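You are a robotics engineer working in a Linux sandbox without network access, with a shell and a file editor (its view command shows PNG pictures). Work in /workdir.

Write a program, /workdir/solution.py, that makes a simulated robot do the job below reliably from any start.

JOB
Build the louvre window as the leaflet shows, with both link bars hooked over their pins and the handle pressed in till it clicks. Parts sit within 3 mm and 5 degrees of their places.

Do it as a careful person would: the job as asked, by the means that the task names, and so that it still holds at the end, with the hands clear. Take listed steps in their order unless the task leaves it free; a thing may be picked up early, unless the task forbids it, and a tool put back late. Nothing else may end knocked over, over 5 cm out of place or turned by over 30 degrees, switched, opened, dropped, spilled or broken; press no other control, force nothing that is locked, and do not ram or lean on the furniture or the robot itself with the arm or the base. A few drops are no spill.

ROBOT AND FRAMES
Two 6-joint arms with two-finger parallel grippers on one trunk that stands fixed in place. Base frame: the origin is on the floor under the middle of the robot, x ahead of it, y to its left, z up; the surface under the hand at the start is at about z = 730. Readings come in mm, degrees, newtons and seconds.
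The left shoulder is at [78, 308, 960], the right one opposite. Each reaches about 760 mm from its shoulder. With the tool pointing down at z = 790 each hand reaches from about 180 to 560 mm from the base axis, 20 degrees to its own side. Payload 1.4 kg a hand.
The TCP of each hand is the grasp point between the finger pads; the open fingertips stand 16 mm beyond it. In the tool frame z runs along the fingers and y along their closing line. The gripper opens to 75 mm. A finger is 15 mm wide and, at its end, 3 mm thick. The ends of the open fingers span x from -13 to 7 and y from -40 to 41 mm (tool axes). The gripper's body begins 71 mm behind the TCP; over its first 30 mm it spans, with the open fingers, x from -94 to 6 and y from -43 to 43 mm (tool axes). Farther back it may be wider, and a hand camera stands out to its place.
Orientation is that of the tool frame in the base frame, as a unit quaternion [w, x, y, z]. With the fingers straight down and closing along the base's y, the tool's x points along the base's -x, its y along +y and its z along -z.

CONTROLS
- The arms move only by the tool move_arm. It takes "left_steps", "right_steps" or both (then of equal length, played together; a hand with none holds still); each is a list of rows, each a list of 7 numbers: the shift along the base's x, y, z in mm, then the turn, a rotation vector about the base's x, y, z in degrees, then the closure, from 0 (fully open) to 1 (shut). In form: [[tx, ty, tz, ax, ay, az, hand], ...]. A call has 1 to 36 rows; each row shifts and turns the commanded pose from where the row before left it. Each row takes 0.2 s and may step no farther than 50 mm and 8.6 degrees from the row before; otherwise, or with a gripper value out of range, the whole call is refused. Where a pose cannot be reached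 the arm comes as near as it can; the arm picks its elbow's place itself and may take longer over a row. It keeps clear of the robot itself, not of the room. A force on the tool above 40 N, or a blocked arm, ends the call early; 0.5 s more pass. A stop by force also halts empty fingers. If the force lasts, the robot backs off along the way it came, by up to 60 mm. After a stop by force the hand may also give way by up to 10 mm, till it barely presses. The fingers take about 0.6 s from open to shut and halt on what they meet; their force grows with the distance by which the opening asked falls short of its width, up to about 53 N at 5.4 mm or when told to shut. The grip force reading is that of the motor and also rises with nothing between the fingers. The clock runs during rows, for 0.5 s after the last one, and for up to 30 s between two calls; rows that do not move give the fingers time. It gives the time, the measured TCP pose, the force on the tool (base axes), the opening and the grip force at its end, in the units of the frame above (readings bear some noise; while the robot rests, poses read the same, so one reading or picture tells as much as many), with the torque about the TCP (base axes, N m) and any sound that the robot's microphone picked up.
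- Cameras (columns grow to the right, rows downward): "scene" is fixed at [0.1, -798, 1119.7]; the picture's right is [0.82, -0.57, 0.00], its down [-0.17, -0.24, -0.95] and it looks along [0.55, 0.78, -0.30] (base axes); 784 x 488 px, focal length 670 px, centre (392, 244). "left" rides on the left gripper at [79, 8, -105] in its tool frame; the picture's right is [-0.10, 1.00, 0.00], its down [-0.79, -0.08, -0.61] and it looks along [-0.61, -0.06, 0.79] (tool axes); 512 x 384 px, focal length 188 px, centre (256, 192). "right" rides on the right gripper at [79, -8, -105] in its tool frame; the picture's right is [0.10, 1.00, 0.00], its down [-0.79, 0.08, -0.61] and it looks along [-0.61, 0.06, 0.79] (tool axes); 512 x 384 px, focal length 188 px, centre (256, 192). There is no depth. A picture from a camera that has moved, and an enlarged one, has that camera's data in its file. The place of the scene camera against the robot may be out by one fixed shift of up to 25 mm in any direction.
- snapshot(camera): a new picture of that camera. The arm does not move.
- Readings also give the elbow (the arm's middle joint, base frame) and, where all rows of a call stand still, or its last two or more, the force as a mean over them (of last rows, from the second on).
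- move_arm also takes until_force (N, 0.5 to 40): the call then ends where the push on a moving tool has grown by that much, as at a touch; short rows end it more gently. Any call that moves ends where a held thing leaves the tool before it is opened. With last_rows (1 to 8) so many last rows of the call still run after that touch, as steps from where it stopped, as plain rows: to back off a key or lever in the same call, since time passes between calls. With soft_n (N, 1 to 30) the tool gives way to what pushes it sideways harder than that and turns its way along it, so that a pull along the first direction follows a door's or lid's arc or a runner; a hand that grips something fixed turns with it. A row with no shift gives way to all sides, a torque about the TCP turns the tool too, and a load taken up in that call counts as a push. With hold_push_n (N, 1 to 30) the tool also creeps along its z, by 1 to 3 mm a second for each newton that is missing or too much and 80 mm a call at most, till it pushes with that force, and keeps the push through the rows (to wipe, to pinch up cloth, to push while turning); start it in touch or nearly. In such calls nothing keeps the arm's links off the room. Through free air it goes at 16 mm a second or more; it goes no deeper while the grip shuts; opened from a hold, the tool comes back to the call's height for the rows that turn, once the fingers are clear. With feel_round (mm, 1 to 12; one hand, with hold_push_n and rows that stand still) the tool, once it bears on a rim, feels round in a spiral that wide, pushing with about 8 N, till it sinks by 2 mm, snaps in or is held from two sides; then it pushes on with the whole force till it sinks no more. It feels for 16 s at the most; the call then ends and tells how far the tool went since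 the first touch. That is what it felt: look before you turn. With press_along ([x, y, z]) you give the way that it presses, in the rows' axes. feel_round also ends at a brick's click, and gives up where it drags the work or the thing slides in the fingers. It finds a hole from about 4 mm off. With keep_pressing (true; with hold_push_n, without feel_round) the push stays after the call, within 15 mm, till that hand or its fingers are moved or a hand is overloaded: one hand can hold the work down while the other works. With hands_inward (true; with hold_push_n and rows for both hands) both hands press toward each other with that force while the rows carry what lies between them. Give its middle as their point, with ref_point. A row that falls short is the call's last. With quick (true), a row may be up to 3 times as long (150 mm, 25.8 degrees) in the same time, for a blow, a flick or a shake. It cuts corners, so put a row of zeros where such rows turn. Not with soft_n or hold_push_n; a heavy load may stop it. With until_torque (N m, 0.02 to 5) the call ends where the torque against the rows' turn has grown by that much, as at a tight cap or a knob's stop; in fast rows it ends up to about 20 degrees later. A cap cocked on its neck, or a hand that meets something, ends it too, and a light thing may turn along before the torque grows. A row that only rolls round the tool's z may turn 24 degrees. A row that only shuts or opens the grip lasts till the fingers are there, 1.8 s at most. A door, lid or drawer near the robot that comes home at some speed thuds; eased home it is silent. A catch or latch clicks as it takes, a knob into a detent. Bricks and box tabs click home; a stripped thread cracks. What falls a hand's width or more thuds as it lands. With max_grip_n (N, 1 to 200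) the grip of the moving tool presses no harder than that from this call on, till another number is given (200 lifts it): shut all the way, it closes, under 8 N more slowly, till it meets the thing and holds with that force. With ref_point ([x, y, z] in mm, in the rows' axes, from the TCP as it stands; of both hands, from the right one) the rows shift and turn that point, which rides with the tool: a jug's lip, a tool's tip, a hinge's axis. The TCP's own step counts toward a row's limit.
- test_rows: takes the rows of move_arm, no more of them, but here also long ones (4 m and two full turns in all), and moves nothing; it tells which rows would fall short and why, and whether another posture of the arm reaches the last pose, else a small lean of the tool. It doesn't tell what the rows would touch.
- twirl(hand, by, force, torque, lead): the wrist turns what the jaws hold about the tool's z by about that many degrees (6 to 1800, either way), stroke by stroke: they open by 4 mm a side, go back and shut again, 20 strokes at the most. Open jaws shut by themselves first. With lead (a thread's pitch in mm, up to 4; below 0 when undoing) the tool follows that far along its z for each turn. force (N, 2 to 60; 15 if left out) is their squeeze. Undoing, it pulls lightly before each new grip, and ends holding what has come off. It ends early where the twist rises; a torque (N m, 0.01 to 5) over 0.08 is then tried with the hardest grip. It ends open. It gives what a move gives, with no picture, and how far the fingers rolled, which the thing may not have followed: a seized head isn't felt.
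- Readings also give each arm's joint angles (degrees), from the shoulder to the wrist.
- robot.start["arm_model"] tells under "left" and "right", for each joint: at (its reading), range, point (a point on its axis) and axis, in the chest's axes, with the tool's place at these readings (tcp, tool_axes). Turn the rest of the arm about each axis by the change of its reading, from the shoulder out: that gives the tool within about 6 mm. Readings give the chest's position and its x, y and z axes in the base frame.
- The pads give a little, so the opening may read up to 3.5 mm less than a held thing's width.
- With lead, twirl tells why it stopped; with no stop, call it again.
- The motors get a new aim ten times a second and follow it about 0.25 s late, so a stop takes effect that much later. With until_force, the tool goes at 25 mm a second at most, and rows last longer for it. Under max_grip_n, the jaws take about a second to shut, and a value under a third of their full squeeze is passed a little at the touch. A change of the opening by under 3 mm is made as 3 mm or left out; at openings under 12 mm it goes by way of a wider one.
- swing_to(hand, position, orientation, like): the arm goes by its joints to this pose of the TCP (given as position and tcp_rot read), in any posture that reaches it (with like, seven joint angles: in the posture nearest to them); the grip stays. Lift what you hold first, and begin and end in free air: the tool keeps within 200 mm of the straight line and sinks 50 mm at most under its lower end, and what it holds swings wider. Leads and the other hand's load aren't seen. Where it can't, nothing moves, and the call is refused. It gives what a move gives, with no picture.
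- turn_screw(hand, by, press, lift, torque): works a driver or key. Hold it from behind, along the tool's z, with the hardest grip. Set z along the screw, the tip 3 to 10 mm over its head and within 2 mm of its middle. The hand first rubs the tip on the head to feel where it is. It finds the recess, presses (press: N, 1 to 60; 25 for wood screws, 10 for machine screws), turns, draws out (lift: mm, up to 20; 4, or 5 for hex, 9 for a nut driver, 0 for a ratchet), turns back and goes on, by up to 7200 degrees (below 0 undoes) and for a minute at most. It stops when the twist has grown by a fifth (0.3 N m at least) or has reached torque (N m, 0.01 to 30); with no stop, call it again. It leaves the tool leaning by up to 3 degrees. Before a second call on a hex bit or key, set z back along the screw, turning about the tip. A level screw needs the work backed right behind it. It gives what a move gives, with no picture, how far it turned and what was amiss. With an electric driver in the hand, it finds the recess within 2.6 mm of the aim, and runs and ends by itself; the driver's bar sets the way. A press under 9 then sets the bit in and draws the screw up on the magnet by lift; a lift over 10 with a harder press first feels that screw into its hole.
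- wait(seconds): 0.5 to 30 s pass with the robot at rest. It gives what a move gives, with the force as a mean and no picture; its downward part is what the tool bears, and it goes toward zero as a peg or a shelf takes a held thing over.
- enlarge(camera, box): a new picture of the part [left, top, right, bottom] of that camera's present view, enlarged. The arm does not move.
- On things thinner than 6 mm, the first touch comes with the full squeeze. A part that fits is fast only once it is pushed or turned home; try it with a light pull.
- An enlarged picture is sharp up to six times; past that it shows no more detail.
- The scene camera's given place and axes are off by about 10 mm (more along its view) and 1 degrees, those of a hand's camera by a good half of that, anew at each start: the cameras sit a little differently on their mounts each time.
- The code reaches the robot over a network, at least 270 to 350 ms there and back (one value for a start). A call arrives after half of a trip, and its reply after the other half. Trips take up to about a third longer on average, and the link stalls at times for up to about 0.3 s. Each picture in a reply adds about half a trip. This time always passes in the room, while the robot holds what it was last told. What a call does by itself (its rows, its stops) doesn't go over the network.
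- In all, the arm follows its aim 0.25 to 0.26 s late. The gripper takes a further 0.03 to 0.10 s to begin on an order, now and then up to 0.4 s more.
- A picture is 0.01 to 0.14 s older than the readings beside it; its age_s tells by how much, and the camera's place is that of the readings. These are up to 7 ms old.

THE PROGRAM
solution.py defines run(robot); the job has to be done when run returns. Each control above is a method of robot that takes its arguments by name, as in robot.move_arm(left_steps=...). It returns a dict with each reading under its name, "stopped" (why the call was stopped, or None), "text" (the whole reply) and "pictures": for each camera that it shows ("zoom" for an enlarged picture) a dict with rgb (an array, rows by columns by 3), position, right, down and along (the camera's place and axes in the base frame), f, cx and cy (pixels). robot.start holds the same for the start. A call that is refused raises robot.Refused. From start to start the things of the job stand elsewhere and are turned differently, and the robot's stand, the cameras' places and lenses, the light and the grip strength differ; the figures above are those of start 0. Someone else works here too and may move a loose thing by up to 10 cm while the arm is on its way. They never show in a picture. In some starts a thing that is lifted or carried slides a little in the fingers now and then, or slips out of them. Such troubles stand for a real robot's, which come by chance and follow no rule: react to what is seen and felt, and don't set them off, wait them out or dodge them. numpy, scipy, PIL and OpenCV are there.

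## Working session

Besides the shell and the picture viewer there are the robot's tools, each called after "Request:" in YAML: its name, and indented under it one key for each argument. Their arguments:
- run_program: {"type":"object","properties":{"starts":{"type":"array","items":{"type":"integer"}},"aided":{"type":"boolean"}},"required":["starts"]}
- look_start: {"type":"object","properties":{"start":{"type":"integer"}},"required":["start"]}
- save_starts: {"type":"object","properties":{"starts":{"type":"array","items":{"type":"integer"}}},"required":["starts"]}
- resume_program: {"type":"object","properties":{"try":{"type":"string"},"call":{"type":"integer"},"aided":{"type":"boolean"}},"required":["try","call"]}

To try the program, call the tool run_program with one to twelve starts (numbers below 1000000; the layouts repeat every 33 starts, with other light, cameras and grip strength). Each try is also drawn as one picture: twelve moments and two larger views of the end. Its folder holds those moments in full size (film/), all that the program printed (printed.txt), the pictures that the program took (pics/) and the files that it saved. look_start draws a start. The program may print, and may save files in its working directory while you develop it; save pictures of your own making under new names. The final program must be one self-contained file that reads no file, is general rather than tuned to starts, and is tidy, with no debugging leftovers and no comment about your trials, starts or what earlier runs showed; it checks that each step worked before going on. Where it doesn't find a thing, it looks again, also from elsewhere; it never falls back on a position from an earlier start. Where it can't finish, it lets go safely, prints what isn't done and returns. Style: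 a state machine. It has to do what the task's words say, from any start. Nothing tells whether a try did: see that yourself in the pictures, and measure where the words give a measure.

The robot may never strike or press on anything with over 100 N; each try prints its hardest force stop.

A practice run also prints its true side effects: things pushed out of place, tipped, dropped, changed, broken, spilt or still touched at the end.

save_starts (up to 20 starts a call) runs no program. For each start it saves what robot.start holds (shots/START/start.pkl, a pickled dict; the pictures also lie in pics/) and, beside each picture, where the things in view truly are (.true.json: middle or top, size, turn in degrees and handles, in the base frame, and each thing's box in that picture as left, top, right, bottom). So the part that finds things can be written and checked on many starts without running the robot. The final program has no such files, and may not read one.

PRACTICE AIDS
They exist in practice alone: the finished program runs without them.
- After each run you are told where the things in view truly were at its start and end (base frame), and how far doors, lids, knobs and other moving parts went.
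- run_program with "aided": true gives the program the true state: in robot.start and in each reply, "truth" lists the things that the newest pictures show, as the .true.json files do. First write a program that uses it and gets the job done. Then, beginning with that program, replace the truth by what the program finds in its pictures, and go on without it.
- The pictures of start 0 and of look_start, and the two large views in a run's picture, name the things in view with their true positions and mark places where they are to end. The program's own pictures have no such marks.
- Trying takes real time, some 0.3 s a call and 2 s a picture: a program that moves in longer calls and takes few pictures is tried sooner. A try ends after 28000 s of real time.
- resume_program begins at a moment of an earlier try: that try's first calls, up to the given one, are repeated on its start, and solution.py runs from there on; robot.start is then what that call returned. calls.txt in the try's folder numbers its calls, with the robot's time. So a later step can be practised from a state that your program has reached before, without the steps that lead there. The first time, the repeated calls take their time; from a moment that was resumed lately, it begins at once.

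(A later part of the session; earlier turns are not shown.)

```bash
cd /workdir; cat src/a_geometry.py src/b_models.py src/c_arm.py
```

```text
"""Builds the louvre window: six clips, three slats, two link bars and the handle, in the leaflet's order.

The hand cameras find the frame, and every sight of it also calibrates the arms. Each part is found by fitting
its model to the pictures, picked up, passed from hand to hand where reach or grip call for it, lined up by
eye and pressed home. Lengths are in mm, angles in degrees; a pose is a 4 x 4 matrix in the base frame.
"""
import collections
import copy
import functools
import itertools

import cv2
import numpy as np
from scipy.sparse.csgraph import dijkstra
from scipy.spatial import ConvexHull
from scipy.spatial.distance import cdist
from scipy.spatial.transform import Rotation
from scipy.special import expit

TABLE = 730.0
UP = np.array([0.0, 0.0, 1.0])


class Setback(Exception):
    """A step did not work; the state machine decides how to go on."""


# ---------------------------------------------------------------- geometry

def norm(v):
    return np.linalg.norm(v, axis=-1)


def unit(v):
    v = np.asarray(v, float)
    return v / (norm(v)[..., None] + 1e-12)


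def pose(R=np.eye(3), p=(0, 0, 0)):
    T = np.zeros(np.broadcast_shapes(np.shape(R)[:-2], np.shape(p)[:-1]) + (4, 4))
    T[..., :3, :3], T[..., :3, 3], T[..., 3, 3] = R, p, 1
    return T


def shift(x, y, z):
    return pose(p=np.stack(np.broadcast_arrays(x, y, z), -1))


def turn(axis, degrees):
    """Turns about "x", "y" or "z", as poses."""
    k, a = "xyz".index(axis), np.radians(degrees)
    i, j = (k + 1) % 3, (k + 2) % 3
    T = np.zeros(np.shape(a) + (4, 4))
    T[..., k, k] = T[..., 3, 3] = 1
    T[..., i, i] = T[..., j, j] = np.cos(a)
    T[..., j, i], T[..., i, j] = np.sin(a), -np.sin(a)
    return T


def inv(T):
    R = np.swapaxes(T[..., :3, :3], -1, -2)
    return pose(R, -(R @ T[..., :3, 3:])[..., 0])


def put(T, points):
    """Points given in the axes of a pose (or of several), in the outer axes."""
    points = np.asarray(points, float)
    origin = T[..., :3, 3] if points.ndim == 1 else T[..., None, :3, 3]
    return points @ np.swapaxes(T[..., :3, :3], -1, -2) + origin


def nudge(T, step, about=None):
    """The pose shifted by step[:3] and turned by the rotation vector step[3:]."""
    step = np.asarray(step, float)
    about = T[..., :3, 3] if about is None else about
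    R = Rotation.from_rotvec(step[..., 3:].reshape(-1, 3), degrees=True).as_matrix().reshape(step.shape[:-1] + (3, 3))
    return pose(R @ T[..., :3, :3], about + (R @ (T[..., :3, 3] - about)[..., None])[..., 0] + step[..., :3])


def gap(A, B):
    """The step that nudges B onto A."""
    R = A[..., :3, :3] @ np.swapaxes(B[..., :3, :3], -1, -2)
    spin = Rotation.from_matrix(R.reshape(-1, 3, 3)).as_rotvec(degrees=True).reshape(R.shape[:-1])
    return np.concatenate([A[..., :3, 3] - B[..., :3, 3], spin], -1)


def heading(z, x, p=(0, 0, 0)):
    """Poses with this z axis whose x axis is as near to x as it can be."""
    z = unit(z)
    y = unit(np.cross(z, x))
    return pose(np.stack(np.broadcast_arrays(np.cross(y, z), y, z), -1), p)


def grid(*axes):
    """All combinations of the given values, as one array for each."""
    return [a.ravel().astype(float) for a in np.meshgrid(*axes, indexing="ij")]


def block(x, y, z):
    return np.stack(grid(x, y, z), -1)


def rod(axis, centre, rings, sides=24):
    """Corners of a round body along "x" or "z"; rings are (place on the axis, radius)."""
    a = np.arange(sides) * 2 * np.pi / sides
    corners = np.vstack([np.c_[centre[0] + r * np.cos(a), centre[1] + r * np.sin(a), np.full(sides, h)]
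                         for h, r in rings])
    return corners[:, [2, 0, 1]] if axis == "x" else corners


def beads(a, b, radius, spacing=None):
    """Balls (x, y, z, radius) in a row from a to b."""
    count = int(np.ceil(norm(np.subtract(b, a)) / (spacing or radius))) + 1
    return np.c_[np.linspace(a, b, count), np.full(count, radius)]


def carry(T, balls):
    centres = put(T, balls[..., :3])
    return np.concatenate([centres, np.broadcast_to(balls[..., 3:], centres.shape[:-1] + (1,))], -1)


def spiral(count):
    """Directions spread evenly over the sphere."""
    z, a = np.linspace(-1, 1, 2 * count + 1)[1::2], np.arange(count) * np.pi * (3 - np.sqrt(5))
    return np.c_[np.sqrt(1 - z ** 2) * np.cos(a), np.sqrt(1 - z ** 2) * np.sin(a), z]


DIRECTIONS = spiral(240)


class Shape:
    """A body made of convex solids, with points along its edges and along lines drawn on its faces.

    Boxes and balls stand for it where clearances are reckoned; its spots show its colour from any side.
    """

    def __init__(self, solids, spacing, lines=(), boxes=None, balls=None, colour=None, spots=None):
        self.solids, self.balls = [np.asarray(corners, float) for corners in solids], balls
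        self.colour, self.spots = colour, spots
        self.boxes = np.array([[np.min(c, 0), np.max(c, 0)] for c in boxes or self.solids])
        self.corners = block(*np.c_[self.boxes[:, 0].min(0), self.boxes[:, 1].max(0)])
        self.centre = self.corners.mean(0)
        self.radius = norm(np.vstack(self.solids) - self.centre).max()
        self.planes, rows = [], []
        for k, corners in enumerate(self.solids):
            hull = ConvexHull(corners)
            faces = hull.equations
            self.planes.append(faces[np.unique(faces.round(5), axis=0, return_index=True)[1]])
            for i, (triangle, neighbours) in enumerate(zip(hull.simplices, hull.neighbors)):
                for corner, j in enumerate(neighbours):
                    cosine = faces[i, :3] @ faces[j, :3]
                    if j > i and cosine < 0.99999:
                        a, b = corners[np.delete(triangle, corner)]
                        rows += self.along(a, b, spacing, faces[i, :3], faces[j, :3], cosine > 0.9, k)
        for line, normal in lines:
            for a, b in zip(line[:-1], line[1:]):
                rows += self.along(np.array(a, float), np.array(b, float), spacing / 2, normal, normal, False, -1)
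        rows = np.array(rows)
        points, one, two = rows[:, :3], rows[:, 6:9], rows[:, 9:12]
        buried = self.holds(points + 0.05 * unit(one + two))
        for a, b in ((one, two), (two, one)):
            beside = points + 0.05 * unit(b - a * np.sum(a * b, 1, keepdims=True))
            buried |= self.holds(beside - 0.05 * a) & ~self.holds(beside + 0.05 * a) & (rows[:, 13] >= 0)
        rows = rows[~buried]
        self.points, self.tangents, self.normals = rows[:, :3], rows[:, 3:6], rows[:, 6:12].reshape(-1, 2, 3)
        self.round, self.solid, self.length = rows[:, 12] > 0, rows[:, 13].astype(int), rows[:, 14]

    @staticmethod
    def along(a, b, spacing, one, two, is_round, solid):
        length = norm(b - a)
        n = max(1, round(length / spacing))
        return [[*(a + (b - a) * (i + 0.5) / n), *unit(b - a), *one, *two, is_round, solid, length / n]
                for i in range(n)]

    def holds(self, points):
        return np.any([(points @ E[:, :3].T + E[:, 3] < 0).all(1) for E in self.planes], 0)

    def hides(self, eye, points):
        """Which of the points the body hides from the eye."""
        hidden, rays = np.zeros(len(points), bool), points - eye
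        end = 1 - 0.3 / norm(rays)
        for E in self.planes:
            slope = rays @ E[:, :3].T
            t = -(E[:, :3] @ eye + E[:, 3] + 0.02) / np.where(np.abs(slope) < 1e-9, 1e-9, slope)
            hidden |= np.where(slope < 0, t, 0).max(1, initial=0) < np.minimum(np.where(slope < 0, 9, t).min(1), end)
        return hidden

    def seen(self, eye):
        """The edge points that the eye sees, and which of them lie on a rim."""
        facing = np.einsum("nj,nkj->nk", eye - self.points, self.normals) > 0
        rim = facing[:, 0] != facing[:, 1]
        index = np.flatnonzero(np.where(self.round, rim, facing.any(1)))
        index = index[~self.hides(eye, self.points[index])]
        return index, rim[index]

    def aspects(self):
        """For each direction: points spread over the edges seen from there, the way across each, and if it is outermost."""
        rows = []
        for direction in DIRECTIONS:
            eye = self.centre + direction * max(250, 2 * self.radius)
            index, _ = self.seen(eye)
            points, rays = self.points[index], unit(self.points[index] - eye)
            across = np.cross(self.tangents[index], rays)
            length = self.length[index] * norm(across)
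            across = unit(across) * np.where(np.sum(across * self.normals[index].sum(1), 1) < 0, -1, 1)[:, None]
            outer = ~self.hides(eye, points + 2 * across + 0.5 * self.radius * rays)
            way = np.cumsum(length * np.where(outer, 1, 0.4))
            rows.append(np.c_[points, across, outer][np.searchsorted(way, np.linspace(0, way[-1], 145)[1::2])])
        return np.array(rows, np.float32)


class Thing:
    """A shape at a pose. A part notes how well it was seen, its failed picks, and its place in the frame once seated."""

    def __init__(self, shape, T):
        self.shape, self.T, self.merit, self.failures, self.seat = shape, T, 0.0, 0, None

    @property
    def centre(self):
        return put(self.T, self.shape.centre)

    @property
    def balls(self):
        return carry(self.T, self.shape.balls)

    @property
    def corners(self):
        return put(self.T, self.shape.corners)

    def distance(self, points):
        """How far the points lie outside the thing's boxes."""
        local, least = np.moveaxis(put(inv(self.T), points), -1, 0).astype(np.float32, order="C"), np.inf
        for low, high in self.shape.boxes.astype(np.float32):
            x, y, z = (np.maximum(a - along, along - b) for a, along, b in zip(low, local, high))
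            outside = np.sqrt(np.maximum(x, 0) ** 2 + np.maximum(y, 0) ** 2 + np.maximum(z, 0) ** 2)
            least = np.minimum(least, outside + np.minimum(np.maximum(np.maximum(x, y), z), 0))
        return least

    def clearance(self, balls, most=30.0):
        """The least distance to each set of balls, up to a bound."""
        flat, corners = balls.reshape(-1, 4), self.corners
        near = np.flatnonzero(flat[:, 2] - flat[:, 3] < corners[:, 2].max() + most)
        for k in (1, 0):
            near = near[np.abs(flat[near, k] - corners[:, k].mean()) < np.ptp(corners[:, k]) / 2 + flat[near, 3] + most]
        room = np.full(balls.shape[:-2], most, float)
        np.minimum.at(room.reshape(-1), near // balls.shape[-2], self.distance(flat[near, :3]) - flat[near, 3])
        return room


# ---------------------------------------------------------------- the parts, each in its own axes

JAMB, SOCKET_X, SOCKET_PITCH, FRAME_TOP = 107.0, 119.0, 88.0, 45.0
BUSH, BUSH_TOP = (139.0, -44.0), 62.0
PIN_Z, NOTCH_TOP, BAR_X, HANDLE_Z, BOSS = 76.0, 17.0, 115.3, 40.0, (92.0, 0.0)


def loop(x, y, z):
    return [(x[0], y[0], z), (x[1], y[0], z), (x[1], y[1], z), (x[0], y[1], z), (x[0], y[0], z)], UP


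def frame_shape():
    """Origin on the table under its middle, +x toward the jamb with the bush."""
    high = (0, FRAME_TOP)
    solids = [block((s * 128, s * 150), (-153, 153), high) for s in (-1, 1)]
    solids += [block((-128, 128), (s * 135, s * 153), high) for s in (-1, 1)]
    solids += [block((s * 110, s * 128), (-135, 135), high) for s in (-1, 1)]
    solids += [rod("z", BUSH, [(FRAME_TOP, 9.5), (BUSH_TOP, 9.5)])]
    lines = [loop((x - 4, x + 4), (y - 8, y + 8), FRAME_TOP)
             for x in (-SOCKET_X, SOCKET_X) for y in (-SOCKET_PITCH, 0, SOCKET_PITCH)]
    lines += [([(s * 128, -135, FRAME_TOP), (s * 128, 135, FRAME_TOP)], UP) for s in (-1, 1)]
    hole = rod("z", BUSH, [(BUSH_TOP, 5)], 12)
    return Shape(solids, 8, lines + [(np.vstack([hole, hole[:1]]), UP)])


def frame_marks():
    """Pairs of spots at the height of the frame's top, the first lighter than the second, with their weights."""
    rows = [(x, y + side, x, y, 4) for x in (-SOCKET_X, SOCKET_X) for y in (-SOCKET_PITCH, 0, SOCKET_PITCH)
            for side in (-22, 22)]
    for s, t in itertools.product((-1, 1), np.linspace(-1, 1, 8)):
        rows += [(s * 143, t * 140, s * 157, t * 140, 1), (s * 117, t * 115, s * 103, t * 115, 1),
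                 (t * 140, s * 146, t * 140, s * 160, 1), (t * 95, s * 142, t * 95, s * 128, 1)]
    rows = np.array(rows, float)
    return np.c_[np.vstack([rows[:, :2], rows[:, 2:4]]), np.full(2 * len(rows), FRAME_TOP)], rows[:, 4]


def clip_shape():
    """Origin at the foot, z up the channel, +x toward the tongue and the pin."""
    solids = [block((-16.5, 2.5), (s * 3, s * 6), (3.5, 84)) for s in (-1, 1)]
    solids += [np.vstack([block((-16.5, 2.5), (s * 3, s * 6), [84]), block((-16.5, 2.5), (s * 5.5, s * 6), [90])])
               for s in (-1, 1)]
    solids += [block((-0.5, 2.5), (-3, 3), (3.5, 90)), block((-16.5, 2.5), (-6, 6), (0, 3.5)),
               block((2.5, 16), (-8, 8), (40, 50)),
               np.vstack([block((8, 16), (-8, 8), (18, 40)), block((10, 14), (-6, 6), [14])]),
               *(rod("x", (0, PIN_Z), [(a, r), (b, r)], 16) for a, b, r in ((2.5, 5, 5), (5, 11.5, 3), (11.5, 14, 5)))]
    boxes = [block((-16.5, 2.5), (-6, 6), (0, 90)), block((2.5, 16), (-8, 8), (14, 50)),
             block((2.5, 14), (-5, 5), (71, 81))]
    balls = [beads((x, 0, 5), (x, 0, 85), 6.3) for x in (-11, -3)] + [beads((9, 0, 20), (9, 0, 43), 8.5), (9, 0, 76, 6)]
    spots = np.vstack([block((-12, -2), [0], np.linspace(5, 85, 8)), block([12], [0], (22, 33, 45))])
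    return Shape(solids, 3, boxes=boxes, balls=np.vstack(balls), colour="dark", spots=spots)


def slat_shape():
    """Origin in the middle of the lower edge, x along it."""
    x, z = grid(np.linspace(-101, 101, 25), np.linspace(4, 96, 12))
    return Shape([block((-105.5, 105.5), (-2.5, 2.5), (0, 100))], 6, balls=np.c_[x, 0 * x, z, 0 * x + 4],
                 colour="green", spots=block(np.linspace(-100, 100, 9), [0], (30, 65, 99)))


def bar_shape():
    """Origin in the middle of the notched edge, x along it."""
    stops = np.array([-111.2, -SOCKET_PITCH, 0, SOCKET_PITCH, 111.2])
    teeth = [np.vstack([block((a + 3.2, b - 3.2), (-2, 2), (4.5, NOTCH_TOP)), block((a + 6, b - 6), (-1, 1), [0])])
             for a, b in zip(stops[:-1], stops[1:])]
    balls = np.vstack([beads((-105, 0, z), (105, 0, z), 3.5, 7) for z in (3.5, 12, 20.5)])
    return Shape([block((-108, 108), (-2, 2), (NOTCH_TOP, 24)), *teeth], 4, boxes=[block((-108, 108), (-2, 2), (0, 24))],
                 balls=balls, colour="gleaming", spots=block(np.linspace(-105, 105, 22), [0], [24]))


def handle_shape():
    """Origin at the end of the shank, z toward the grip."""
    solids = [rod("z", (0, 0), rings) for rings in ([(0, 4), (35, 4)], [(35, 4.5), (41, 8), (70, 8.8), (79, 6)])]
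    balls = np.vstack([beads((0, 0, 4), (0, 0, 36), 4.2), beads((0, 0, 44), (0, 0, 71), 9)])
    return Shape(solids, 3, balls=balls, colour="dark", spots=block((-3, 3), (-3, 3), (43, 53, 63, 74)))


def tray_shape():
    """Origin on the table, x toward the boss that holds the handle."""
    spots = list(itertools.product((-90, -30, 30), (-32, 32)))
    pockets = [block((x - 11.5, x + 11.5), (y - 14, y + 14), (6, 18)) for x, y in spots]
    return Shape([block((-108, 115), (-50, 50), (0, 6)), *pockets, rod("z", BOSS, [(6, 12), (22, 12)])], 5,
                 [loop((x - 6.5, x + 6.5), (y - 9.5, y + 9.5), 18) for x, y in spots],
                 colour="orange", spots=block(np.linspace(-100, 107, 8), (-43, 0, 43), [6]))


def leaflet_shape():
    """A board that leans back; origin in the middle of its foot, x away from the reader."""
    x, y = grid(np.linspace(8, 124, 5), np.linspace(-196, 196, 8))
    steps = [block((z / 2, 195), (-210, 210), (z, z + 14)) for z in range(0, 255, 14)]
    return Shape([np.vstack([block((0, 2), (-210, 210), [0]), block((132, 134), (-210, 210), [265])])], 10,
                 boxes=steps, colour="pale", spots=np.c_[x, y, 2 * x])


CLIP, SLAT, BAR, HANDLE, TRAY = clip_shape(), slat_shape(), bar_shape(), handle_shape(), tray_shape()
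FRAME, LEAFLET = frame_shape(), leaflet_shape()
RACKS = {BAR: Shape([block((x - 10, x + 10), (-20, 20), (0, 14)) for x in (-45, 45)], 20),
         SLAT: Shape([block((x - 14, x + 14), (-28, 28), (0, 40)) for x in (-65, 65)], 20)}
FRAME_MARKS, FRAME_WEIGHTS = frame_marks()


# ---------------------------------------------------------------- the arms

UPPER_ARM, FOREARM, WRIST, ELBOW_BEND = 264.0, 252.24, 73.9, 13.76
WRIST_TO_TCP = np.array([44.0, 0.0, 166.3])
JOINT_LOW = np.array([-148, -88, 2, -88, 2, -118.0])
JOINT_HIGH = np.array([173, 118, 175, 88, 178, 118.0])
STIFFNESS = np.array([80, 80, 80, 10, 10, 10.0])
FULL_OPENING, SHUT = 75.0, 1.5
FINGER_Z = (-50, -42, -32, -26, -13, -6, 16)
FINGER_BACK = (-100, -80, -55, -48, -33, -27, -7)
FINGER_THICKNESS = (24, 20, 15, 12, 8.5, 7, 3)
LINK_BALLS = (beads((0, 0, 60), (0, 0, UPPER_ARM), 42),
              beads((0, 0, 0), (0, 0, FOREARM - 40), 46),
              np.vstack([beads((0, 0, 0), (0, 0, WRIST), 38), beads((-25, 0, WRIST), (-70, 0, WRIST), 37)]))
PALM_BALLS = np.vstack([beads((-44, 0, -100), (-44, 0, -170), 32), beads((0, 0, -125), (70, 0, -125), 8)]
                       + [beads((-84, y, -68), (-10, y, -68), 20) for y in (-24, 0, 24)] + [(88, y, -122, 19) for y in (-8, 8)])


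def finger_balls():
    """Balls that fill the finger on the tool's +y side, with its pad at y = 0."""
    rows, z = [], 14.3
    while z > FINGER_Z[0]:
        r = np.interp(z, FINGER_Z, FINGER_THICKNESS) / 2
        rows.append(beads((6.5 - r, r, z), (np.interp(z, FINGER_Z, FINGER_BACK) + 1.3 * r, r, z), r + 0.3, 2 * r))
        z -= 1.9 * r
    rib = beads((3, 0, -8), (3, 0, -64), 4.5, 8)
    rib[:, 1] = np.interp(rib[:, 2], FINGER_Z, FINGER_THICKNESS) - 3
    return np.vstack([*rows, rib, beads((-4, 12, -58), (-88, 12, -58), 13, 21)])


def fingertips(opening):
    """The ends of both fingers, in the tool's axes."""
    tip = np.vstack([block((-4.5, 5.5), (0, 2.5), [15.1]), block((-17, 6.5), (0, 4.8), [0])]) + [0, opening / 2, 0]
    shape = Shape([tip, tip * [1, -1, 1]], 1)
    shape.length = shape.length * (shape.points[:, 2] > 1)
    return shape


FINGER_BALLS = finger_balls()


def hand_balls(opening):
    """The gripper and its camera as balls in the tool's axes, for one opening or several."""
    finger = FINGER_BALLS + np.multiply.outer(opening, [[0, 0.5, 0, 0]])
    palm = np.broadcast_to(PALM_BALLS, np.shape(opening) + PALM_BALLS.shape)
    return np.concatenate([finger, finger * [1, -1, 1, 1], palm], -2)


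def camera_pose(picture):
    axes = np.array([picture["right"], picture["down"], picture["along"]]).T
    return pose(Rotation.from_matrix(axes).as_matrix(), picture["position"])


class Arm:
    """One arm: its kinematics, the errors of its readings, and what it holds.

    Plans are made in true joint angles; the motors' readings differ from those by an offset and a sag.
    The errors are: six joint offsets, the sag of two wrist joints, five for the base and six for the camera.
    """

    def __init__(self, side, start):
        self.side, self.sign = side, 1 if side == "right" else -1
        self.drawn_base = shift(60, -300 * self.sign, start["chest position"][2])
        self.errors = np.zeros(19)
        self.held, self.closure = None, 0.0
        self.read(start)
        self.aim = self.motors.copy()
        self.lens = start["pictures"][side]
        self.drawn_mount = inv(self.fk(self.motors, self.drawn_base)) @ camera_pose(self.lens)

    def base(self, errors=None):
        return nudge(self.drawn_base, (self.errors if errors is None else errors)[..., 8:13] @ np.eye(5, 6))

    def links(self, q, base=None):
        """Poses of the upper arm, forearm, wrist and tool."""
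        q = np.moveaxis(q, -1, 0)
        base = self.base() if base is None else base
        upper = base @ turn("z", self.sign * q[0]) @ shift(20, 0, 0) @ turn("y", q[1])
        fore = upper @ shift(0, 0, UPPER_ARM) @ turn("y", q[2] - ELBOW_BEND)
        wrist = fore @ shift(0, 0, FOREARM) @ turn("y", q[3] + ELBOW_BEND)
        roll = turn("x", self.sign * (q[4] - 90)) @ turn("z", self.sign * q[5])
        return upper, fore, wrist, wrist @ shift(0, 0, WRIST) @ roll @ shift(*WRIST_TO_TCP)

    def fk(self, q, base=None):
        return self.links(q, base)[3]

    def ik(self, T, margin=2.0):
        """Joint angles for tool poses; NaN where the arm can't get there with this many degrees to spare."""
        T = inv(self.base()) @ T
        wrist = put(T, -WRIST_TO_TCP)
        azimuth = np.degrees(np.arctan2(wrist[..., 1], wrist[..., 0]))
        M = turn("z", -azimuth) @ T
        pitch = np.arctan2(M[..., 0, 2], M[..., 2, 2]) % (2 * np.pi)
        out = norm(wrist[..., :2]) - 20 - WRIST * np.sin(pitch)
        up = wrist[..., 2] - WRIST * np.cos(pitch)
        cosine = (out ** 2 + up ** 2 - UPPER_ARM ** 2 - FOREARM ** 2) / (2 * UPPER_ARM * FOREARM)
        bend = np.arccos(np.clip(cosine, -1, 1))
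        lift = np.arctan2(out, up) - np.arctan2(FOREARM * np.sin(bend), UPPER_ARM + FOREARM * np.cos(bend))
        q = np.degrees(np.stack([self.sign * np.radians(azimuth), lift, bend, pitch - lift - bend,
                                 self.sign * np.arcsin(np.clip(-M[..., 1, 2], -1, 1)),
                                 self.sign * np.arctan2(M[..., 1, 0], M[..., 1, 1])], -1))
        q += [0, 0, ELBOW_BEND, -ELBOW_BEND, 90, 0]
        return np.where((self.room(q) > margin)[..., None], q, np.nan)

    def room(self, q):
        """Degrees left to the nearest joint limit, or to a nearly straight elbow."""
        motors = q - self.errors[:6]
        limits = np.minimum(motors - JOINT_LOW, JOINT_HIGH - motors).min(-1)
        return np.minimum(limits, (motors[..., 2] - ELBOW_BEND - 14) / 2)

    def gravity(self, q):
        """Rough torques (N m) of the arm's weight on its joints."""
        a, b, c = (np.radians(q[..., 1:k].sum(-1) - bend) for k, bend in ((2, 0), (3, ELBOW_BEND), (4, 0)))
        side = np.radians(q[..., 4] - 90)
        wrist = np.sin(c) * (0.96 + 0.48 * np.cos(side))
        elbow = wrist + 5.1 * np.sin(b)
        return np.stack([0 * a, elbow + 8.2 * np.sin(a), elbow, wrist, -0.48 * np.sin(side) * np.cos(c), 0 * a], -1)

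    def deflection(self, q, errors=None):
        """True joint angles less the motors' readings."""
        errors = self.errors if errors is None else errors
        return errors[..., :6] + errors[..., 6:8] @ np.eye(6)[3:5] * self.gravity(q)

    def friction(self, q):
        """Degrees by which each joint trails its command."""
        return [0.12, 0.25, 0.2, 0.28, 0.33, 0.2] + np.abs(self.gravity(q)) * [0, 0.06, 0.035, 0, 0, 0]

    def yielding(self, q, force, point):
        """Degrees by which the commands have to lead the joints for a force (N) at a point that rides with the tool."""
        tool = self.fk(q)[..., None, :, :]
        moved = self.fk(q[..., None, :] + 0.01 * np.eye(6)) @ inv(tool) @ pose(p=point)[..., None, :, :]
        levers = np.degrees(moved[..., :3, 3] - point[..., None, :]) / 10
        return np.degrees(levers @ force / STIFFNESS)

    def mount(self, errors=None):
        return self.drawn_mount @ nudge(np.eye(4), (self.errors if errors is None else errors)[..., 13:])

    def camera(self, motors, errors=None):
        return self.fk(motors + self.deflection(motors, errors), self.base(errors)) @ self.mount(errors)

    @property
    def q(self):
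        return self.motors + self.deflection(self.motors)

    @property
    def tool(self):
        return self.fk(self.q)

    def read(self, reply):
        """Takes over the readings; the finer pose reading sharpens the joint angles."""
        q = np.delete(reply[self.side + "_joint angles"], 2)
        axes = Rotation.from_quat(np.roll(reply[self.side + "_tcp_rot"], -1)).as_matrix()
        T, trust = self.fk(q, self.drawn_base), np.array([1, 1, 1, 1.6, 1.6, 1.6]) / 0.1
        J = gap(self.fk(q + 0.01 * np.eye(6), self.drawn_base), T).T * trust[:, None] / 0.01
        miss = gap(pose(axes, reply[self.side + "_position"]), T) * trust
        self.motors = q + np.linalg.solve(J.T @ J + np.eye(6) / 0.04 ** 2, J.T @ miss)
        self.opening = reply[self.side + "_width"]
        self.force = np.array(reply.get(self.side + "_mean force", reply[self.side + "_contact_force"]))
        if self.held:
            self.held.T = self.tool @ self.grip

    def balls(self, q, opening):
        """Upper arm, forearm, wrist and hand as balls, in this order."""
        return np.concatenate([carry(T, balls) for T, balls in
                               zip(self.links(q), [*LINK_BALLS, hand_balls(opening)])], -2)

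    def own_room(self, q, balls):
        """The least distance from the wrist, the hand and its load to the arm's own base, upper arm and forearm."""
        upper, fore = (T[..., None, :3, 3] for T in self.links(q)[:2])
        balls, room = balls[..., len(LINK_BALLS[0]) + len(LINK_BALLS[1]):, :], np.inf
        for a, b in ((self.base()[:3, 3] - 100 * UP, upper), (upper, fore)):
            share = np.clip(np.sum((balls[..., :3] - a) * unit(b - a), -1) / norm(b - a), 0, 1)
            room = np.minimum(room, (norm(balls[..., :3] - a - share[..., None] * (b - a)) - balls[..., 3]).min(-1) - 51)
        return room
```

```bash
cd /workdir; cat src/d_vision.py
```

```text
# ---------------------------------------------------------------- fitting models to pictures

CAMERA_DOUBT = np.array([1.0, 1.0, 1.0, 0.2, 0.2, 0.2])


def sample(image, pixels):
    flat = pixels.astype(np.float32).reshape(len(pixels), -1, 2)
    values = cv2.remap(image, flat[..., 0], flat[..., 1], cv2.INTER_LINEAR, borderMode=cv2.BORDER_REPLICATE)
    return values.reshape(pixels.shape[:-1] + image.shape[2:])


class View:
    """A hand camera's picture, with the camera's pose and the depth at which the robot blocks each pixel."""

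    def __init__(self, picture, arm, balls):
        self.arm, self.motors, self.rgb = arm, arm.motors, picture["rgb"]
        self.f, self.c = picture["f"], np.array([picture["cx"], picture["cy"]]) - 0.5
        self.T, self.masks = arm.camera(self.motors), {}
        self.blocked = np.full(self.rgb.shape[:2], 9999, np.uint16)
        centres, radii = put(inv(self.T), balls[:, :3]), balls[:, 3] * 1.05 + 1
        ahead = (centres[:, 2] > 5) & (norm(centres) > 1.3 * radii)
        centres, radii = centres[ahead], radii[ahead]
        widths = radii / np.sqrt(1 - (radii / norm(centres)) ** 2)
        rims = put(heading(centres, [1, 0, 0]), rod("z", (0, 0), [(0, 1)], 12)) * widths[:, None, None]
        rims += centres[:, None]
        corners = np.clip(rims[..., :2] / np.maximum(rims[..., 2:], 2) * self.f + self.c, -9000, 9000)
        depths = norm(centres) - radii
        for k in np.argsort(-depths):
            cv2.fillConvexPoly(self.blocked, corners[k].round().astype(np.int32), int(depths[k]))

    @property
    def eye(self):
        return self.T[:3, 3]

    @property
    def image(self):
        return self.rgb.astype(np.float32)

    def pixels(self, points):
        local = (points - self.eye) @ self.T[:3, :3]
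        return local[..., :2] / np.maximum(local[..., 2:], 1) * self.f + self.c

    def probe(self, image, poses, points):
        """The image's values at the points of a thing, for each of its poses; NaN outside the picture."""
        lens = np.array([[self.f, 0, self.c[0], 0], [0, self.f, self.c[1], 0], [0, 0, 1, 0]]) @ inv(self.T)
        points, values = np.swapaxes(points, -1, -2).astype(np.float32), []
        for k in range(0, len(poses), 2000):
            M = (lens @ poses[k:k + 2000]).astype(np.float32)
            x, y, z = np.swapaxes(M[..., :3] @ (points[k:k + 2000] if points.ndim == 3 else points) + M[..., 3:], 0, 1)
            z = np.maximum(z, 1)
            values.append(cv2.remap(image, x / z, y / z, cv2.INTER_LINEAR, borderValue=(np.nan,) * 4))
        return np.concatenate(values) if values else np.zeros((0, points.shape[-1]))

    def likeness(self, colour):
        """How well each pixel fits a colour, from 0 to 1; the wood in the picture sets the scale."""
        if colour not in self.masks:
            self.masks[colour] = self.mask(colour)
        return self.masks[colour]

    def mask(self, colour):
        red, green, blue = np.moveaxis(cv2.GaussianBlur(self.image, (0, 0), 0.8) + 1, -1, 0)
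        wood = (red - blue > 0.2 * green) & (green > 50)
        wood |= wood.sum() < 500
        warmth, light = (red - blue) / max(np.percentile((red - blue)[wood], 45), 25), green / np.median(green[wood])
        if colour == "dark":
            return expit((0.5 + 2 * np.maximum(0.45 - light, 0) - np.abs(warmth)) / 0.06) * expit((1.2 - light) / 0.08)
        if colour == "pale":
            return expit((0.6 - warmth / light) / 0.1) * expit((red / np.median(red[wood]) - 0.85) / 0.06)
        if colour == "orange":
            return expit((warmth / light - 1.35) / 0.12)
        if colour == "green":
            return expit((1.08 - red / green) / 0.03) * expit((0.97 - blue / green) / 0.02)
        size = 2 * int(6 * self.f / (self.eye[2] - TABLE)) + 3
        return expit((cv2.morphologyEx(blue, cv2.MORPH_TOPHAT, np.ones((size, size))) - 22) / 6) * expit((0.8 - warmth) / 0.1)

    def without(self, things):
        """The same view with what these things cover left out."""
        view = copy.copy(self)
        view.blocked = self.blocked.copy()
        for thing in things:
            for corners in thing.shape.solids:
                corners = put(thing.T, corners)
                depth = (corners - self.eye) @ self.T[:3, 2] - 20
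                cuts = [a + (b - a) * u / (u - v) for a, u in zip(corners[depth > 0], depth[depth > 0])
                        for b, v in zip(corners[depth <= 0], depth[depth <= 0])]
                if depth.max() > 0:
                    pixels = self.pixels(np.vstack([corners[depth > 0], *cuts])).round().astype(np.int32)
                    cv2.fillConvexPoly(view.blocked, cv2.convexHull(pixels), 0)
        return view

    def unblocked(self, image):
        """The image with NaN where the robot is in the way."""
        image = image.astype(np.float32)
        image[self.blocked < 9999] = np.nan
        return image

    def rays(self, pixels):
        return unit(np.concatenate([(pixels - self.c) / self.f, np.ones(pixels.shape[:-1] + (1,))], -1)
                    @ self.T[:3, :3].T)

    def shows(self, points, pixels=None):
        """Which points lie in the picture and are not behind the robot."""
        pixels = self.pixels(points) if pixels is None else pixels
        inside = ((pixels > 2) & (pixels < np.array(self.blocked.shape[::-1]) - 3)).all(-1)
        inside &= (points - self.eye) @ self.T[:3, 2] > 20
        index = np.where(inside[..., None], pixels, 0).round().astype(int)
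        return inside & (self.blocked[index[..., 1], index[..., 0]] > norm(points - self.eye))


class Outline:
    """The edge points of a thing that a view should show, and where it does show edges near them."""

    def __init__(self, view, thing, others=()):
        shape, T = thing.shape, thing.T
        index, rim = shape.seen(put(inv(T), view.eye))
        points = put(T, shape.points[index])
        keep = view.shows(points)
        for other in others:
            if other is not thing and keep.any():
                offset, rays = other.centre - view.eye, unit(points - view.eye)
                near = keep & (offset @ offset - (rays @ offset) ** 2 < other.shape.radius ** 2)
                keep[near] = ~other.shape.hides(put(inv(other.T), view.eye), put(inv(other.T), points[near]))
        self.view, self.thing, self.index, self.rim = view, thing, index[keep], rim[keep]
        self.project()

    def project(self):
        view, shape, T = self.view, self.thing.shape, self.thing.T
        self.points = put(T, shape.points[self.index])
        self.pixels = view.pixels(self.points)
        along = view.pixels(self.points + shape.tangents[self.index] @ T[:3, :3].T) - self.pixels
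        outward = view.pixels(self.points + unit(shape.normals[self.index].sum(1)) @ T[:3, :3].T) - self.pixels
        self.normals = unit(along)[:, ::-1] * [-1, 1]
        self.normals *= np.where(np.sum(outward * self.normals, 1) < 0, -1, 1)[:, None]
        self.scale = view.f / np.maximum((self.points - view.eye) @ view.T[:3, 2], 20)
        self.length = norm(along) * shape.length[self.index]

    def search(self, image, reach):
        """Finds the best edge within reach (mm) across each point: its offset in pixels and its strength."""
        self.reach = reach = max(1.5, reach * np.median(self.scale))
        step = max(0.5, reach / 16)
        offsets = np.arange(-np.ceil(reach / step) - 2, np.ceil(reach / step) + 3) * step
        along = self.normals[:, ::-1] * [-1, 1] * np.clip(self.length, 1, 9)[:, None] / 3
        across = self.pixels[:, None] + offsets[:, None] * self.normals[:, None]
        profile = sum(sample(image, across + k * along[:, None]) for k in (-1, 0, 1)) / 3
        slope = norm(profile[:, 2:] - profile[:, :-2]) * (4.6 / np.sqrt(profile.mean((1, 2)) + 4))[:, None]
        slope[:, 1:-1] = slope[:, 1:-1] / 2 + (slope[:, 2:] + slope[:, :-2]) / 4
        a, b, c = slope[:, :-2], slope[:, 1:-1], slope[:, 2:]
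        merit = ((b >= a) & (b > c) & (b > 2.5)) * np.minimum(b, 25) ** 0.7 * np.exp(-(offsets[2:-2] / reach) ** 2)
        best = np.arange(len(merit)), merit.argmax(1)
        a, b, c = a[best], b[best], c[best]
        self.offset = offsets[2:-2][best[1]] + step / 2 * np.clip((a - c) / np.minimum(a - 2 * b + c, -1e-6), -1, 1)
        self.strength = np.where(merit[best] > 0, np.minimum(b / 12, 1), 0)

    def equations(self):
        """Normal equations for a nudge of the thing about the base's origin."""
        view = self.view
        local = (self.points - view.eye) @ view.T[:3, :3]
        pull = np.c_[self.normals, -np.sum(self.normals * local[:, :2], 1) / local[:, 2]] @ view.T[:3, :3].T
        J = np.c_[pull, np.radians(np.cross(self.points, pull))] * self.scale[:, None]
        share = np.minimum(self.length / self.scale / 10, 1) / (0.4 ** 2 + (0.25 * self.scale) ** 2)
        weight = share * self.strength / (1 + (self.offset / (0.4 * self.reach)) ** 2) ** 2
        return J.T @ (J * weight[:, None]), J.T @ (weight * self.offset)

    def rater(self, width):
        """A function that rates poses near the thing's by the contrast across these edges, width pixels a side."""
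        view, shape = self.view, self.thing.shape
        image = view.unblocked(np.sqrt(cv2.GaussianBlur(view.image, (0, 0), 0.6 * width) + 4))
        across = np.c_[self.normals, 0 * self.scale] @ view.T[:3, :3].T @ self.thing.T[:3, :3]
        across *= width / self.scale[:, None]
        points = np.vstack([shape.points[self.index] + across, shape.points[self.index] - across])
        weights = np.minimum(self.length / 3, self.length / self.scale) * np.where(self.rim, 1, 0.6)

        def rate(poses):
            one, two = np.split(view.probe(image, poses, points), 2, axis=1)
            contrast = np.nan_to_num(np.einsum("pnc,pnc->pn", one - two, one - two))
            return contrast / (contrast + 2.0) @ weights

        return rate

    def support(self):
        """The length of outline (mm) that has an edge right on it, and the whole length."""
        length = self.length / self.scale * np.where(self.rim, 1, 0.5)
        on = np.exp(-self.offset ** 2 / (0.8 ** 2 + (0.5 * self.scale) ** 2)) * np.minimum(2 * self.strength, 1)
        return np.array([length @ on, length.sum()])


def about_origin(point):
    """Maps a nudge about a point to the same nudge about the base's origin."""
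    A = np.eye(6)
    A[:3, 3:] = np.radians(np.cross(point, np.eye(3))).T
    return A


class Belief:
    """Where a view or thing is thought to be, and how surely: doubts are along the axes given (or the base's).

    With an anchor, the belief rides along with that view, as a held part does with its hand's camera.
    """

    def __init__(self, item, doubt, axes=np.eye(3), anchor=None):
        self.item, self.anchor = item, anchor
        self.pivot = item.shape.centre if isinstance(item, Thing) else np.zeros(3)
        self.guess = (inv(anchor.T) if anchor else np.eye(4)) @ item.T @ shift(*self.pivot)
        axes = np.kron(np.eye(2), axes)
        self.weight = axes @ np.diag(1 / np.square(doubt)) @ axes.T

    @property
    def point(self):
        return put(self.item.T, self.pivot)

    def miss(self):
        return gap(self.item.T @ shift(*self.pivot), self.anchor.T @ self.guess if self.anchor else self.guess)


def adjust(views, things, beliefs, reaches, others=()):
    """Moves the views and things that have a belief till the things' edges lie on those in the pictures.

    Returns the outlines as they end. The others only hide things.
    """
    slot = {id(belief.item): slice(6 * k, 6 * k + 6) for k, belief in enumerate(beliefs)}
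    images, outlines = {id(view): view.image for view in views}, []
    for k, reach in enumerate([*reaches, reaches[-1]]):
        if k % 2 == 0:
            outlines = [Outline(view, thing, [*things, *others]) for view in views for thing in things]
            outlines = [outline for outline in outlines if len(outline.index) > 3]
        for outline in outlines:
            outline.project()
            outline.search(images[id(outline.view)], reach)
        if k == len(reaches) or not beliefs:
            break
        levers = {id(belief.item): about_origin(belief.point) for belief in beliefs}
        H, g = np.zeros((6 * len(beliefs),) * 2), np.zeros(6 * len(beliefs))
        for belief in beliefs:
            J = np.zeros((6, len(g)))
            J[:, slot[id(belief.item)]] = np.eye(6)
            if id(belief.anchor) in slot:
                J[:, slot[id(belief.anchor)]] = -about_origin(-belief.point) @ levers[id(belief.anchor)]
            H, g = H + J.T @ belief.weight @ J, g - J.T @ belief.weight @ belief.miss()
        for outline in outlines:
            J = np.zeros((6, len(g)))
            for item, sign in ((outline.thing, 1), (outline.view, -1)):
                if id(item) in slot:
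                    J[:, slot[id(item)]] = sign * levers[id(item)]
            A, b = outline.equations()
            H, g = H + J.T @ A @ J, g + J.T @ b
        step = np.linalg.solve(H, g)
        for belief in beliefs:
            belief.item.T = nudge(belief.item.T, step[slot[id(belief.item)]], belief.point)
    return outlines


def support(outlines, thing=None):
    """The share of a thing's outline that the pictures bear out, and the length (mm) they bear out."""
    on, whole = sum((o.support() for o in outlines if thing in (None, o.thing)), np.zeros(2))
    return on / max(whole, 20), on


def appraiser(views, shape, centre, width, by_colour=True):
    """A function that rates any poses of the shape by its colour and by the contrast over width mm across its edges."""
    images = []
    for view in views:
        blur = max(0.6 * width * view.f / norm(centre - view.eye), 0.6)
        colour = view.likeness(shape.colour) if by_colour else np.ones(view.blocked.shape)
        layers = np.dstack([np.sqrt(view.image[..., ::2] + 4), colour])
        images.append(view.unblocked(cv2.GaussianBlur(layers, (0, 0), blur)))
    points, across, outer = np.split(shape.aspects, [3, 6], axis=2)
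    pairs = np.concatenate([points - width * across, points + width * across], 1)

    def rate(poses):
        total, seen = 0, 0
        for view, image in zip(views, images):
            aspect = ((put(inv(poses), view.eye) - shape.centre) @ DIRECTIONS.T).argmax(1)
            step = np.subtract(*np.split(view.probe(image, poses, pairs[aspect]), 2, axis=1))
            contrast = step[..., 0] ** 2 + step[..., 1] ** 2
            edges = contrast / (contrast + 1.0) + 0.5 * step[..., 2] * outer[aspect, :, 0]
            colour = view.probe(image, poses, shape.spots)[..., 2]
            total = total + np.nan_to_num(edges).mean(1) + 1.5 * np.nan_to_num(colour - 1).mean(1)
            seen = seen + np.isfinite(edges).mean(1)
        return total / np.maximum(seen, 0.7 * min(len(views), 3)) - np.maximum(1 - seen, 0)

    return lambda poses: np.concatenate([rate(poses[k:k + 4000]) for k in range(0, len(poses), 4000)])


def tint(views, colour, poses, points):
    """For each pose, how well the points show the colour: the mean over the views, less where few views see them."""
    values = np.array([view.probe(view.unblocked(view.likeness(colour)), poses, points) for view in views])
    return (np.nansum(values, 0) / np.maximum(np.isfinite(values).sum(0), min(len(views), 2))).mean(1)


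def hunt(score, views, shape, seeds, reach, doubt, random, rounds=20, width=40, keep=8):
    """Improves the seed poses by ever smaller random nudges; returns the poses and their scores, best first.

    A nudge moves the shape by about reach mm as the views see it, and by no more than the doubt: six sizes along
    and about the base's axes, or six nudges.
    """
    moved = put(nudge(seeds[:, None], np.eye(7, 6, -1), put(seeds, shape.centre)[:, None]), shape.corners)
    H = np.linalg.inv(doubt.T @ doubt) if np.ndim(doubt) == 2 else np.diag(1 / np.square(doubt))
    for view in views:
        rays = moved - view.eye
        J = ((unit(rays[:, 1:]) - unit(rays[:, :1])) * norm(rays[:, :1])[..., None]).reshape(len(seeds), 6, -1)
        H = H + J @ np.swapaxes(J, 1, 2) / (8 * len(views) * reach ** 2)
    best, merits, spreads = seeds, score(seeds), np.swapaxes(np.linalg.cholesky(np.linalg.inv(H)), 1, 2)
    for k in range(rounds):
        steps = random.normal(size=(len(best), width, 6)) @ spreads * 0.2 ** (k / rounds)
        steps *= random.uniform(0.15, 1, (len(best), width, 1))
        trials = nudge(best[:, None], steps, put(best, shape.centre)[:, None])
        scores = score(trials.reshape(-1, 4, 4)).reshape(len(best), width)
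        rows, picks = np.arange(len(best)), scores.argmax(1)
        best = np.where((scores[rows, picks] > merits)[:, None, None], trials[rows, picks], best)
        merits = np.maximum(merits, scores[rows, picks])
        order = np.argsort(-merits)[:max(keep, int(0.87 * len(best)))]
        best, merits, spreads = best[order], merits[order], spreads[order]
    return best, merits


def resting(shape, poses):
    """Rates poses by how likely it is that the shape has come to rest in them."""
    balls = carry(poses, shape.balls[::len(shape.balls) // 40 + 1])
    height = (balls[..., 2] - balls[..., 3]).min(-1) - TABLE
    return -(np.minimum(height + 2, 0) / 12) ** 2 - np.clip(height - 2, 0, 60) / 400


def tumbled(views, shape, low, high, solids, random):
    """Poses in which a long, dark thing may lie in a part of the table, judged by colour alone."""
    spots = shift(*grid(*(np.arange(a, b, 7) for a, b in zip(low, high)), TABLE + np.arange(7, 72, 8)))
    merit = tint(views, shape.colour, spots, np.zeros((1, 3)))
    spots, merit = spots[merit > 0.6], merit[merit > 0.6]
    for thing in solids:
        merit[thing.distance(spots[:, :3, 3]) < 2] = 0
    spots = spots[np.argsort(-merit)[:np.count_nonzero(merit)]]
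    cells = np.unique(spots[:, :2, 3] // 42, axis=0, return_inverse=True)[1].ravel()
    rank = np.cumsum(np.eye(cells.max(initial=0) + 1, dtype=int)[cells], 0)[np.arange(len(cells)), cells]
    spots = spots[rank <= 70][:1800]
    yaw, pitch = grid(np.arange(0, 180, 12), (-55, -32, -14, 0, 14, 32, 55))
    lines = (spots[:, None] @ np.vstack([turn("z", yaw) @ turn("y", 90 + pitch), [np.eye(4)]])).reshape(-1, 4, 4)
    half, middle = np.ptp(shape.spots[:, 2]) / 2, np.median(shape.spots, 0)
    lines = lines[lines[:, 2, 3] - half * np.abs(lines[:, 2, 2]) > TABLE]
    merit = tint(views, shape.colour, lines, block([0], [0], np.linspace(-half, half, 7)))
    lines = random.permutation(lines[np.argsort(-merit)[:min(8000, np.sum(merit > 0.6))]])[:1400]
    flip, roll = grid((0, 180), np.arange(0, 360, 45))
    return (lines[:, None] @ turn("x", flip) @ turn("z", roll) @ shift(*-middle)).reshape(-1, 4, 4)


def strewn(shape, low, high, random, count=120000):
    """Poses in which a flat thing may stand, lie or lean in a part of the table."""
    leaning = random.random(count) < 0.4
    roll = np.where(leaning, random.uniform(0, 180, count), random.choice([0, 90, 90], count))
    poses = (shift(*random.uniform(low, high, (count, 2)).T, 0) @ turn("z", random.uniform(0, 360, count))
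             @ turn("y", leaning * random.normal(0, 12, count)) @ turn("x", roll) @ shift(*-shape.centre))
    height = np.where(roll == 0, 6, random.choice([0, 0, 0, FRAME_TOP], count))
    return shift(0, 0, TABLE + height - put(poses, shape.corners)[..., 2].min(1)) @ poses


def search(views, shape, seeds, doubt, widths, limit, least, random, prior=lambda poses: 0, by_colour=True):
    """Up to so many things of the shape, found from the seeds; what one covers is left out for the next."""
    found = []
    while len(found) < limit and len(seeds):
        rest, poses, centre = [view.without(found) for view in views], seeds, put(seeds, shape.centre).mean(0)
        for stage, width in enumerate(widths, 1):
            rate = appraiser(rest, shape, centre, width, by_colour)
            scores = rate(poses) + prior(poses)
            if stage == 1:
                seeds = seeds[np.argsort(-scores)[:6 * len(seeds) // 10 + 1]]
            poses = distinct(poses, scores, 48 // stage, 2 * width, shape.radius / 2)
            poses, scores = hunt(lambda poses: rate(poses) + prior(poses), views, shape, poses, 2.5 * width, doubt,
                                 random, 12, 30, 48 // (stage + 1))
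        new, fill = [], np.c_[shape.spots, np.zeros(len(shape.spots))] if shape.balls is None else shape.balls
        for T, score in zip(poses, scores):
            if score > max(least, scores[0] - 0.25) and len(found + new) < limit and all(
                    thing.clearance(carry(T, fill)) > (15 if thing in new else -3) for thing in found + new):
                new.append(Thing(shape, T))
                new[-1].score = score  #DEV
        for thing in new:
            seeds = seeds[thing.distance(put(seeds, shape.spots[::4])).min(1, initial=9) > min(shape.radius / 8 - 7, 8)]
        found += new
        if not new:
            break
    return found


def register(view, things, doubt, random, others=()):
    """Sets a view's pose by things whose places are known; returns their outlines."""
    outlines = [Outline(view, thing, [*things, *others]) for thing in things]
    outlines = [outline for outline in outlines if len(outline.index) > 10]
    if outlines:
        first, worlds = outlines[0].thing, nudge(np.eye(4), random.normal(size=(1500, 6)) * doubt, view.eye)
        for size, count in ((2.5, 24), (1.2, 6)):
            raters = [(outline.rater(max(size * np.median(outline.scale), 0.9)), outline.thing) for outline in outlines]

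            def score(poses):
                slip = norm(gap(first.T @ inv(poses) @ view.T, view.T) / doubt)
                return sum(rate(poses @ inv(first.T) @ thing.T) for rate, thing in raters) / (1 + 0.012 * slip ** 2)

            seeds = (worlds @ first.T)[np.argsort(-score(worlds @ first.T))[:count]]
            worlds = hunt(score, [view], first.shape, seeds, 2 * size, 2 * doubt, random, 12, 24, 6)[0] @ inv(first.T)
        view.T = inv(worlds[0]) @ view.T
    return adjust([view], things, [Belief(view, doubt)], (2, 2, 1.5, 1.5), others)


def refit(views, part, doubt, random, axes=np.eye(3), others=()):
    """Sets a part's pose, which is known but for the doubt (along the axes); returns its outlines."""
    shape, spread = part.shape, np.diag(doubt) @ np.kron(np.eye(2), axes.T)
    belief, start, trials = Belief(part, doubt, axes), part.T @ shift(*shape.centre), []

    def prior(poses):
        return -0.012 * norm(gap(poses @ shift(*shape.centre), start) @ np.linalg.inv(spread)) ** 2

    poses = nudge(part.T, random.normal(size=(2500, 6)) * random.uniform(0, 1.5, (2500, 1)) @ spread, part.centre)
    for width, count in ((1.6, 32), (0.8, 12)):
        rate = appraiser(views, shape, part.centre, width, by_colour=shape is not BAR)
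        poses = distinct(poses, rate(poses) + prior(poses), count, 2 * width, shape.radius / 2)
        poses, scores = hunt(lambda poses: rate(poses) + prior(poses), views, shape, poses, 2.5 * width, spread, random,
                             12, 30, 2 * count // 3)
    for part.T in [*distinct(poses, scores, 4, 2, shape.radius / 2), part.T]:
        outlines = adjust(views, [part], [belief], (1.5, 1.5, 1, 1), others)
        trials.append((support(outlines)[0] + 0.3 * rate(part.T[None])[0] + 0.8 * prior(part.T), part.T, outlines))
    _, part.T, outlines = max(trials, key=lambda trial: trial[0])
    return outlines


def distinct(poses, scores, count, apart, lever=100.0):
    """The best poses, each at least so far from the better ones; a turn counts as its way at this lever."""
    order = np.argsort(-scores)[:200 * count]
    poses = poses[order]
    marks = np.c_[poses[:, :3, 3], poses[:, :3, :3].reshape(-1, 9) * lever / np.sqrt(2)]
    free, chosen = np.ones(len(poses), bool), []
    while free.any() and len(chosen) < count:
        chosen.append(free.argmax())
        free &= norm(marks - marks[chosen[-1]]) > apart
    return poses[chosen]
```

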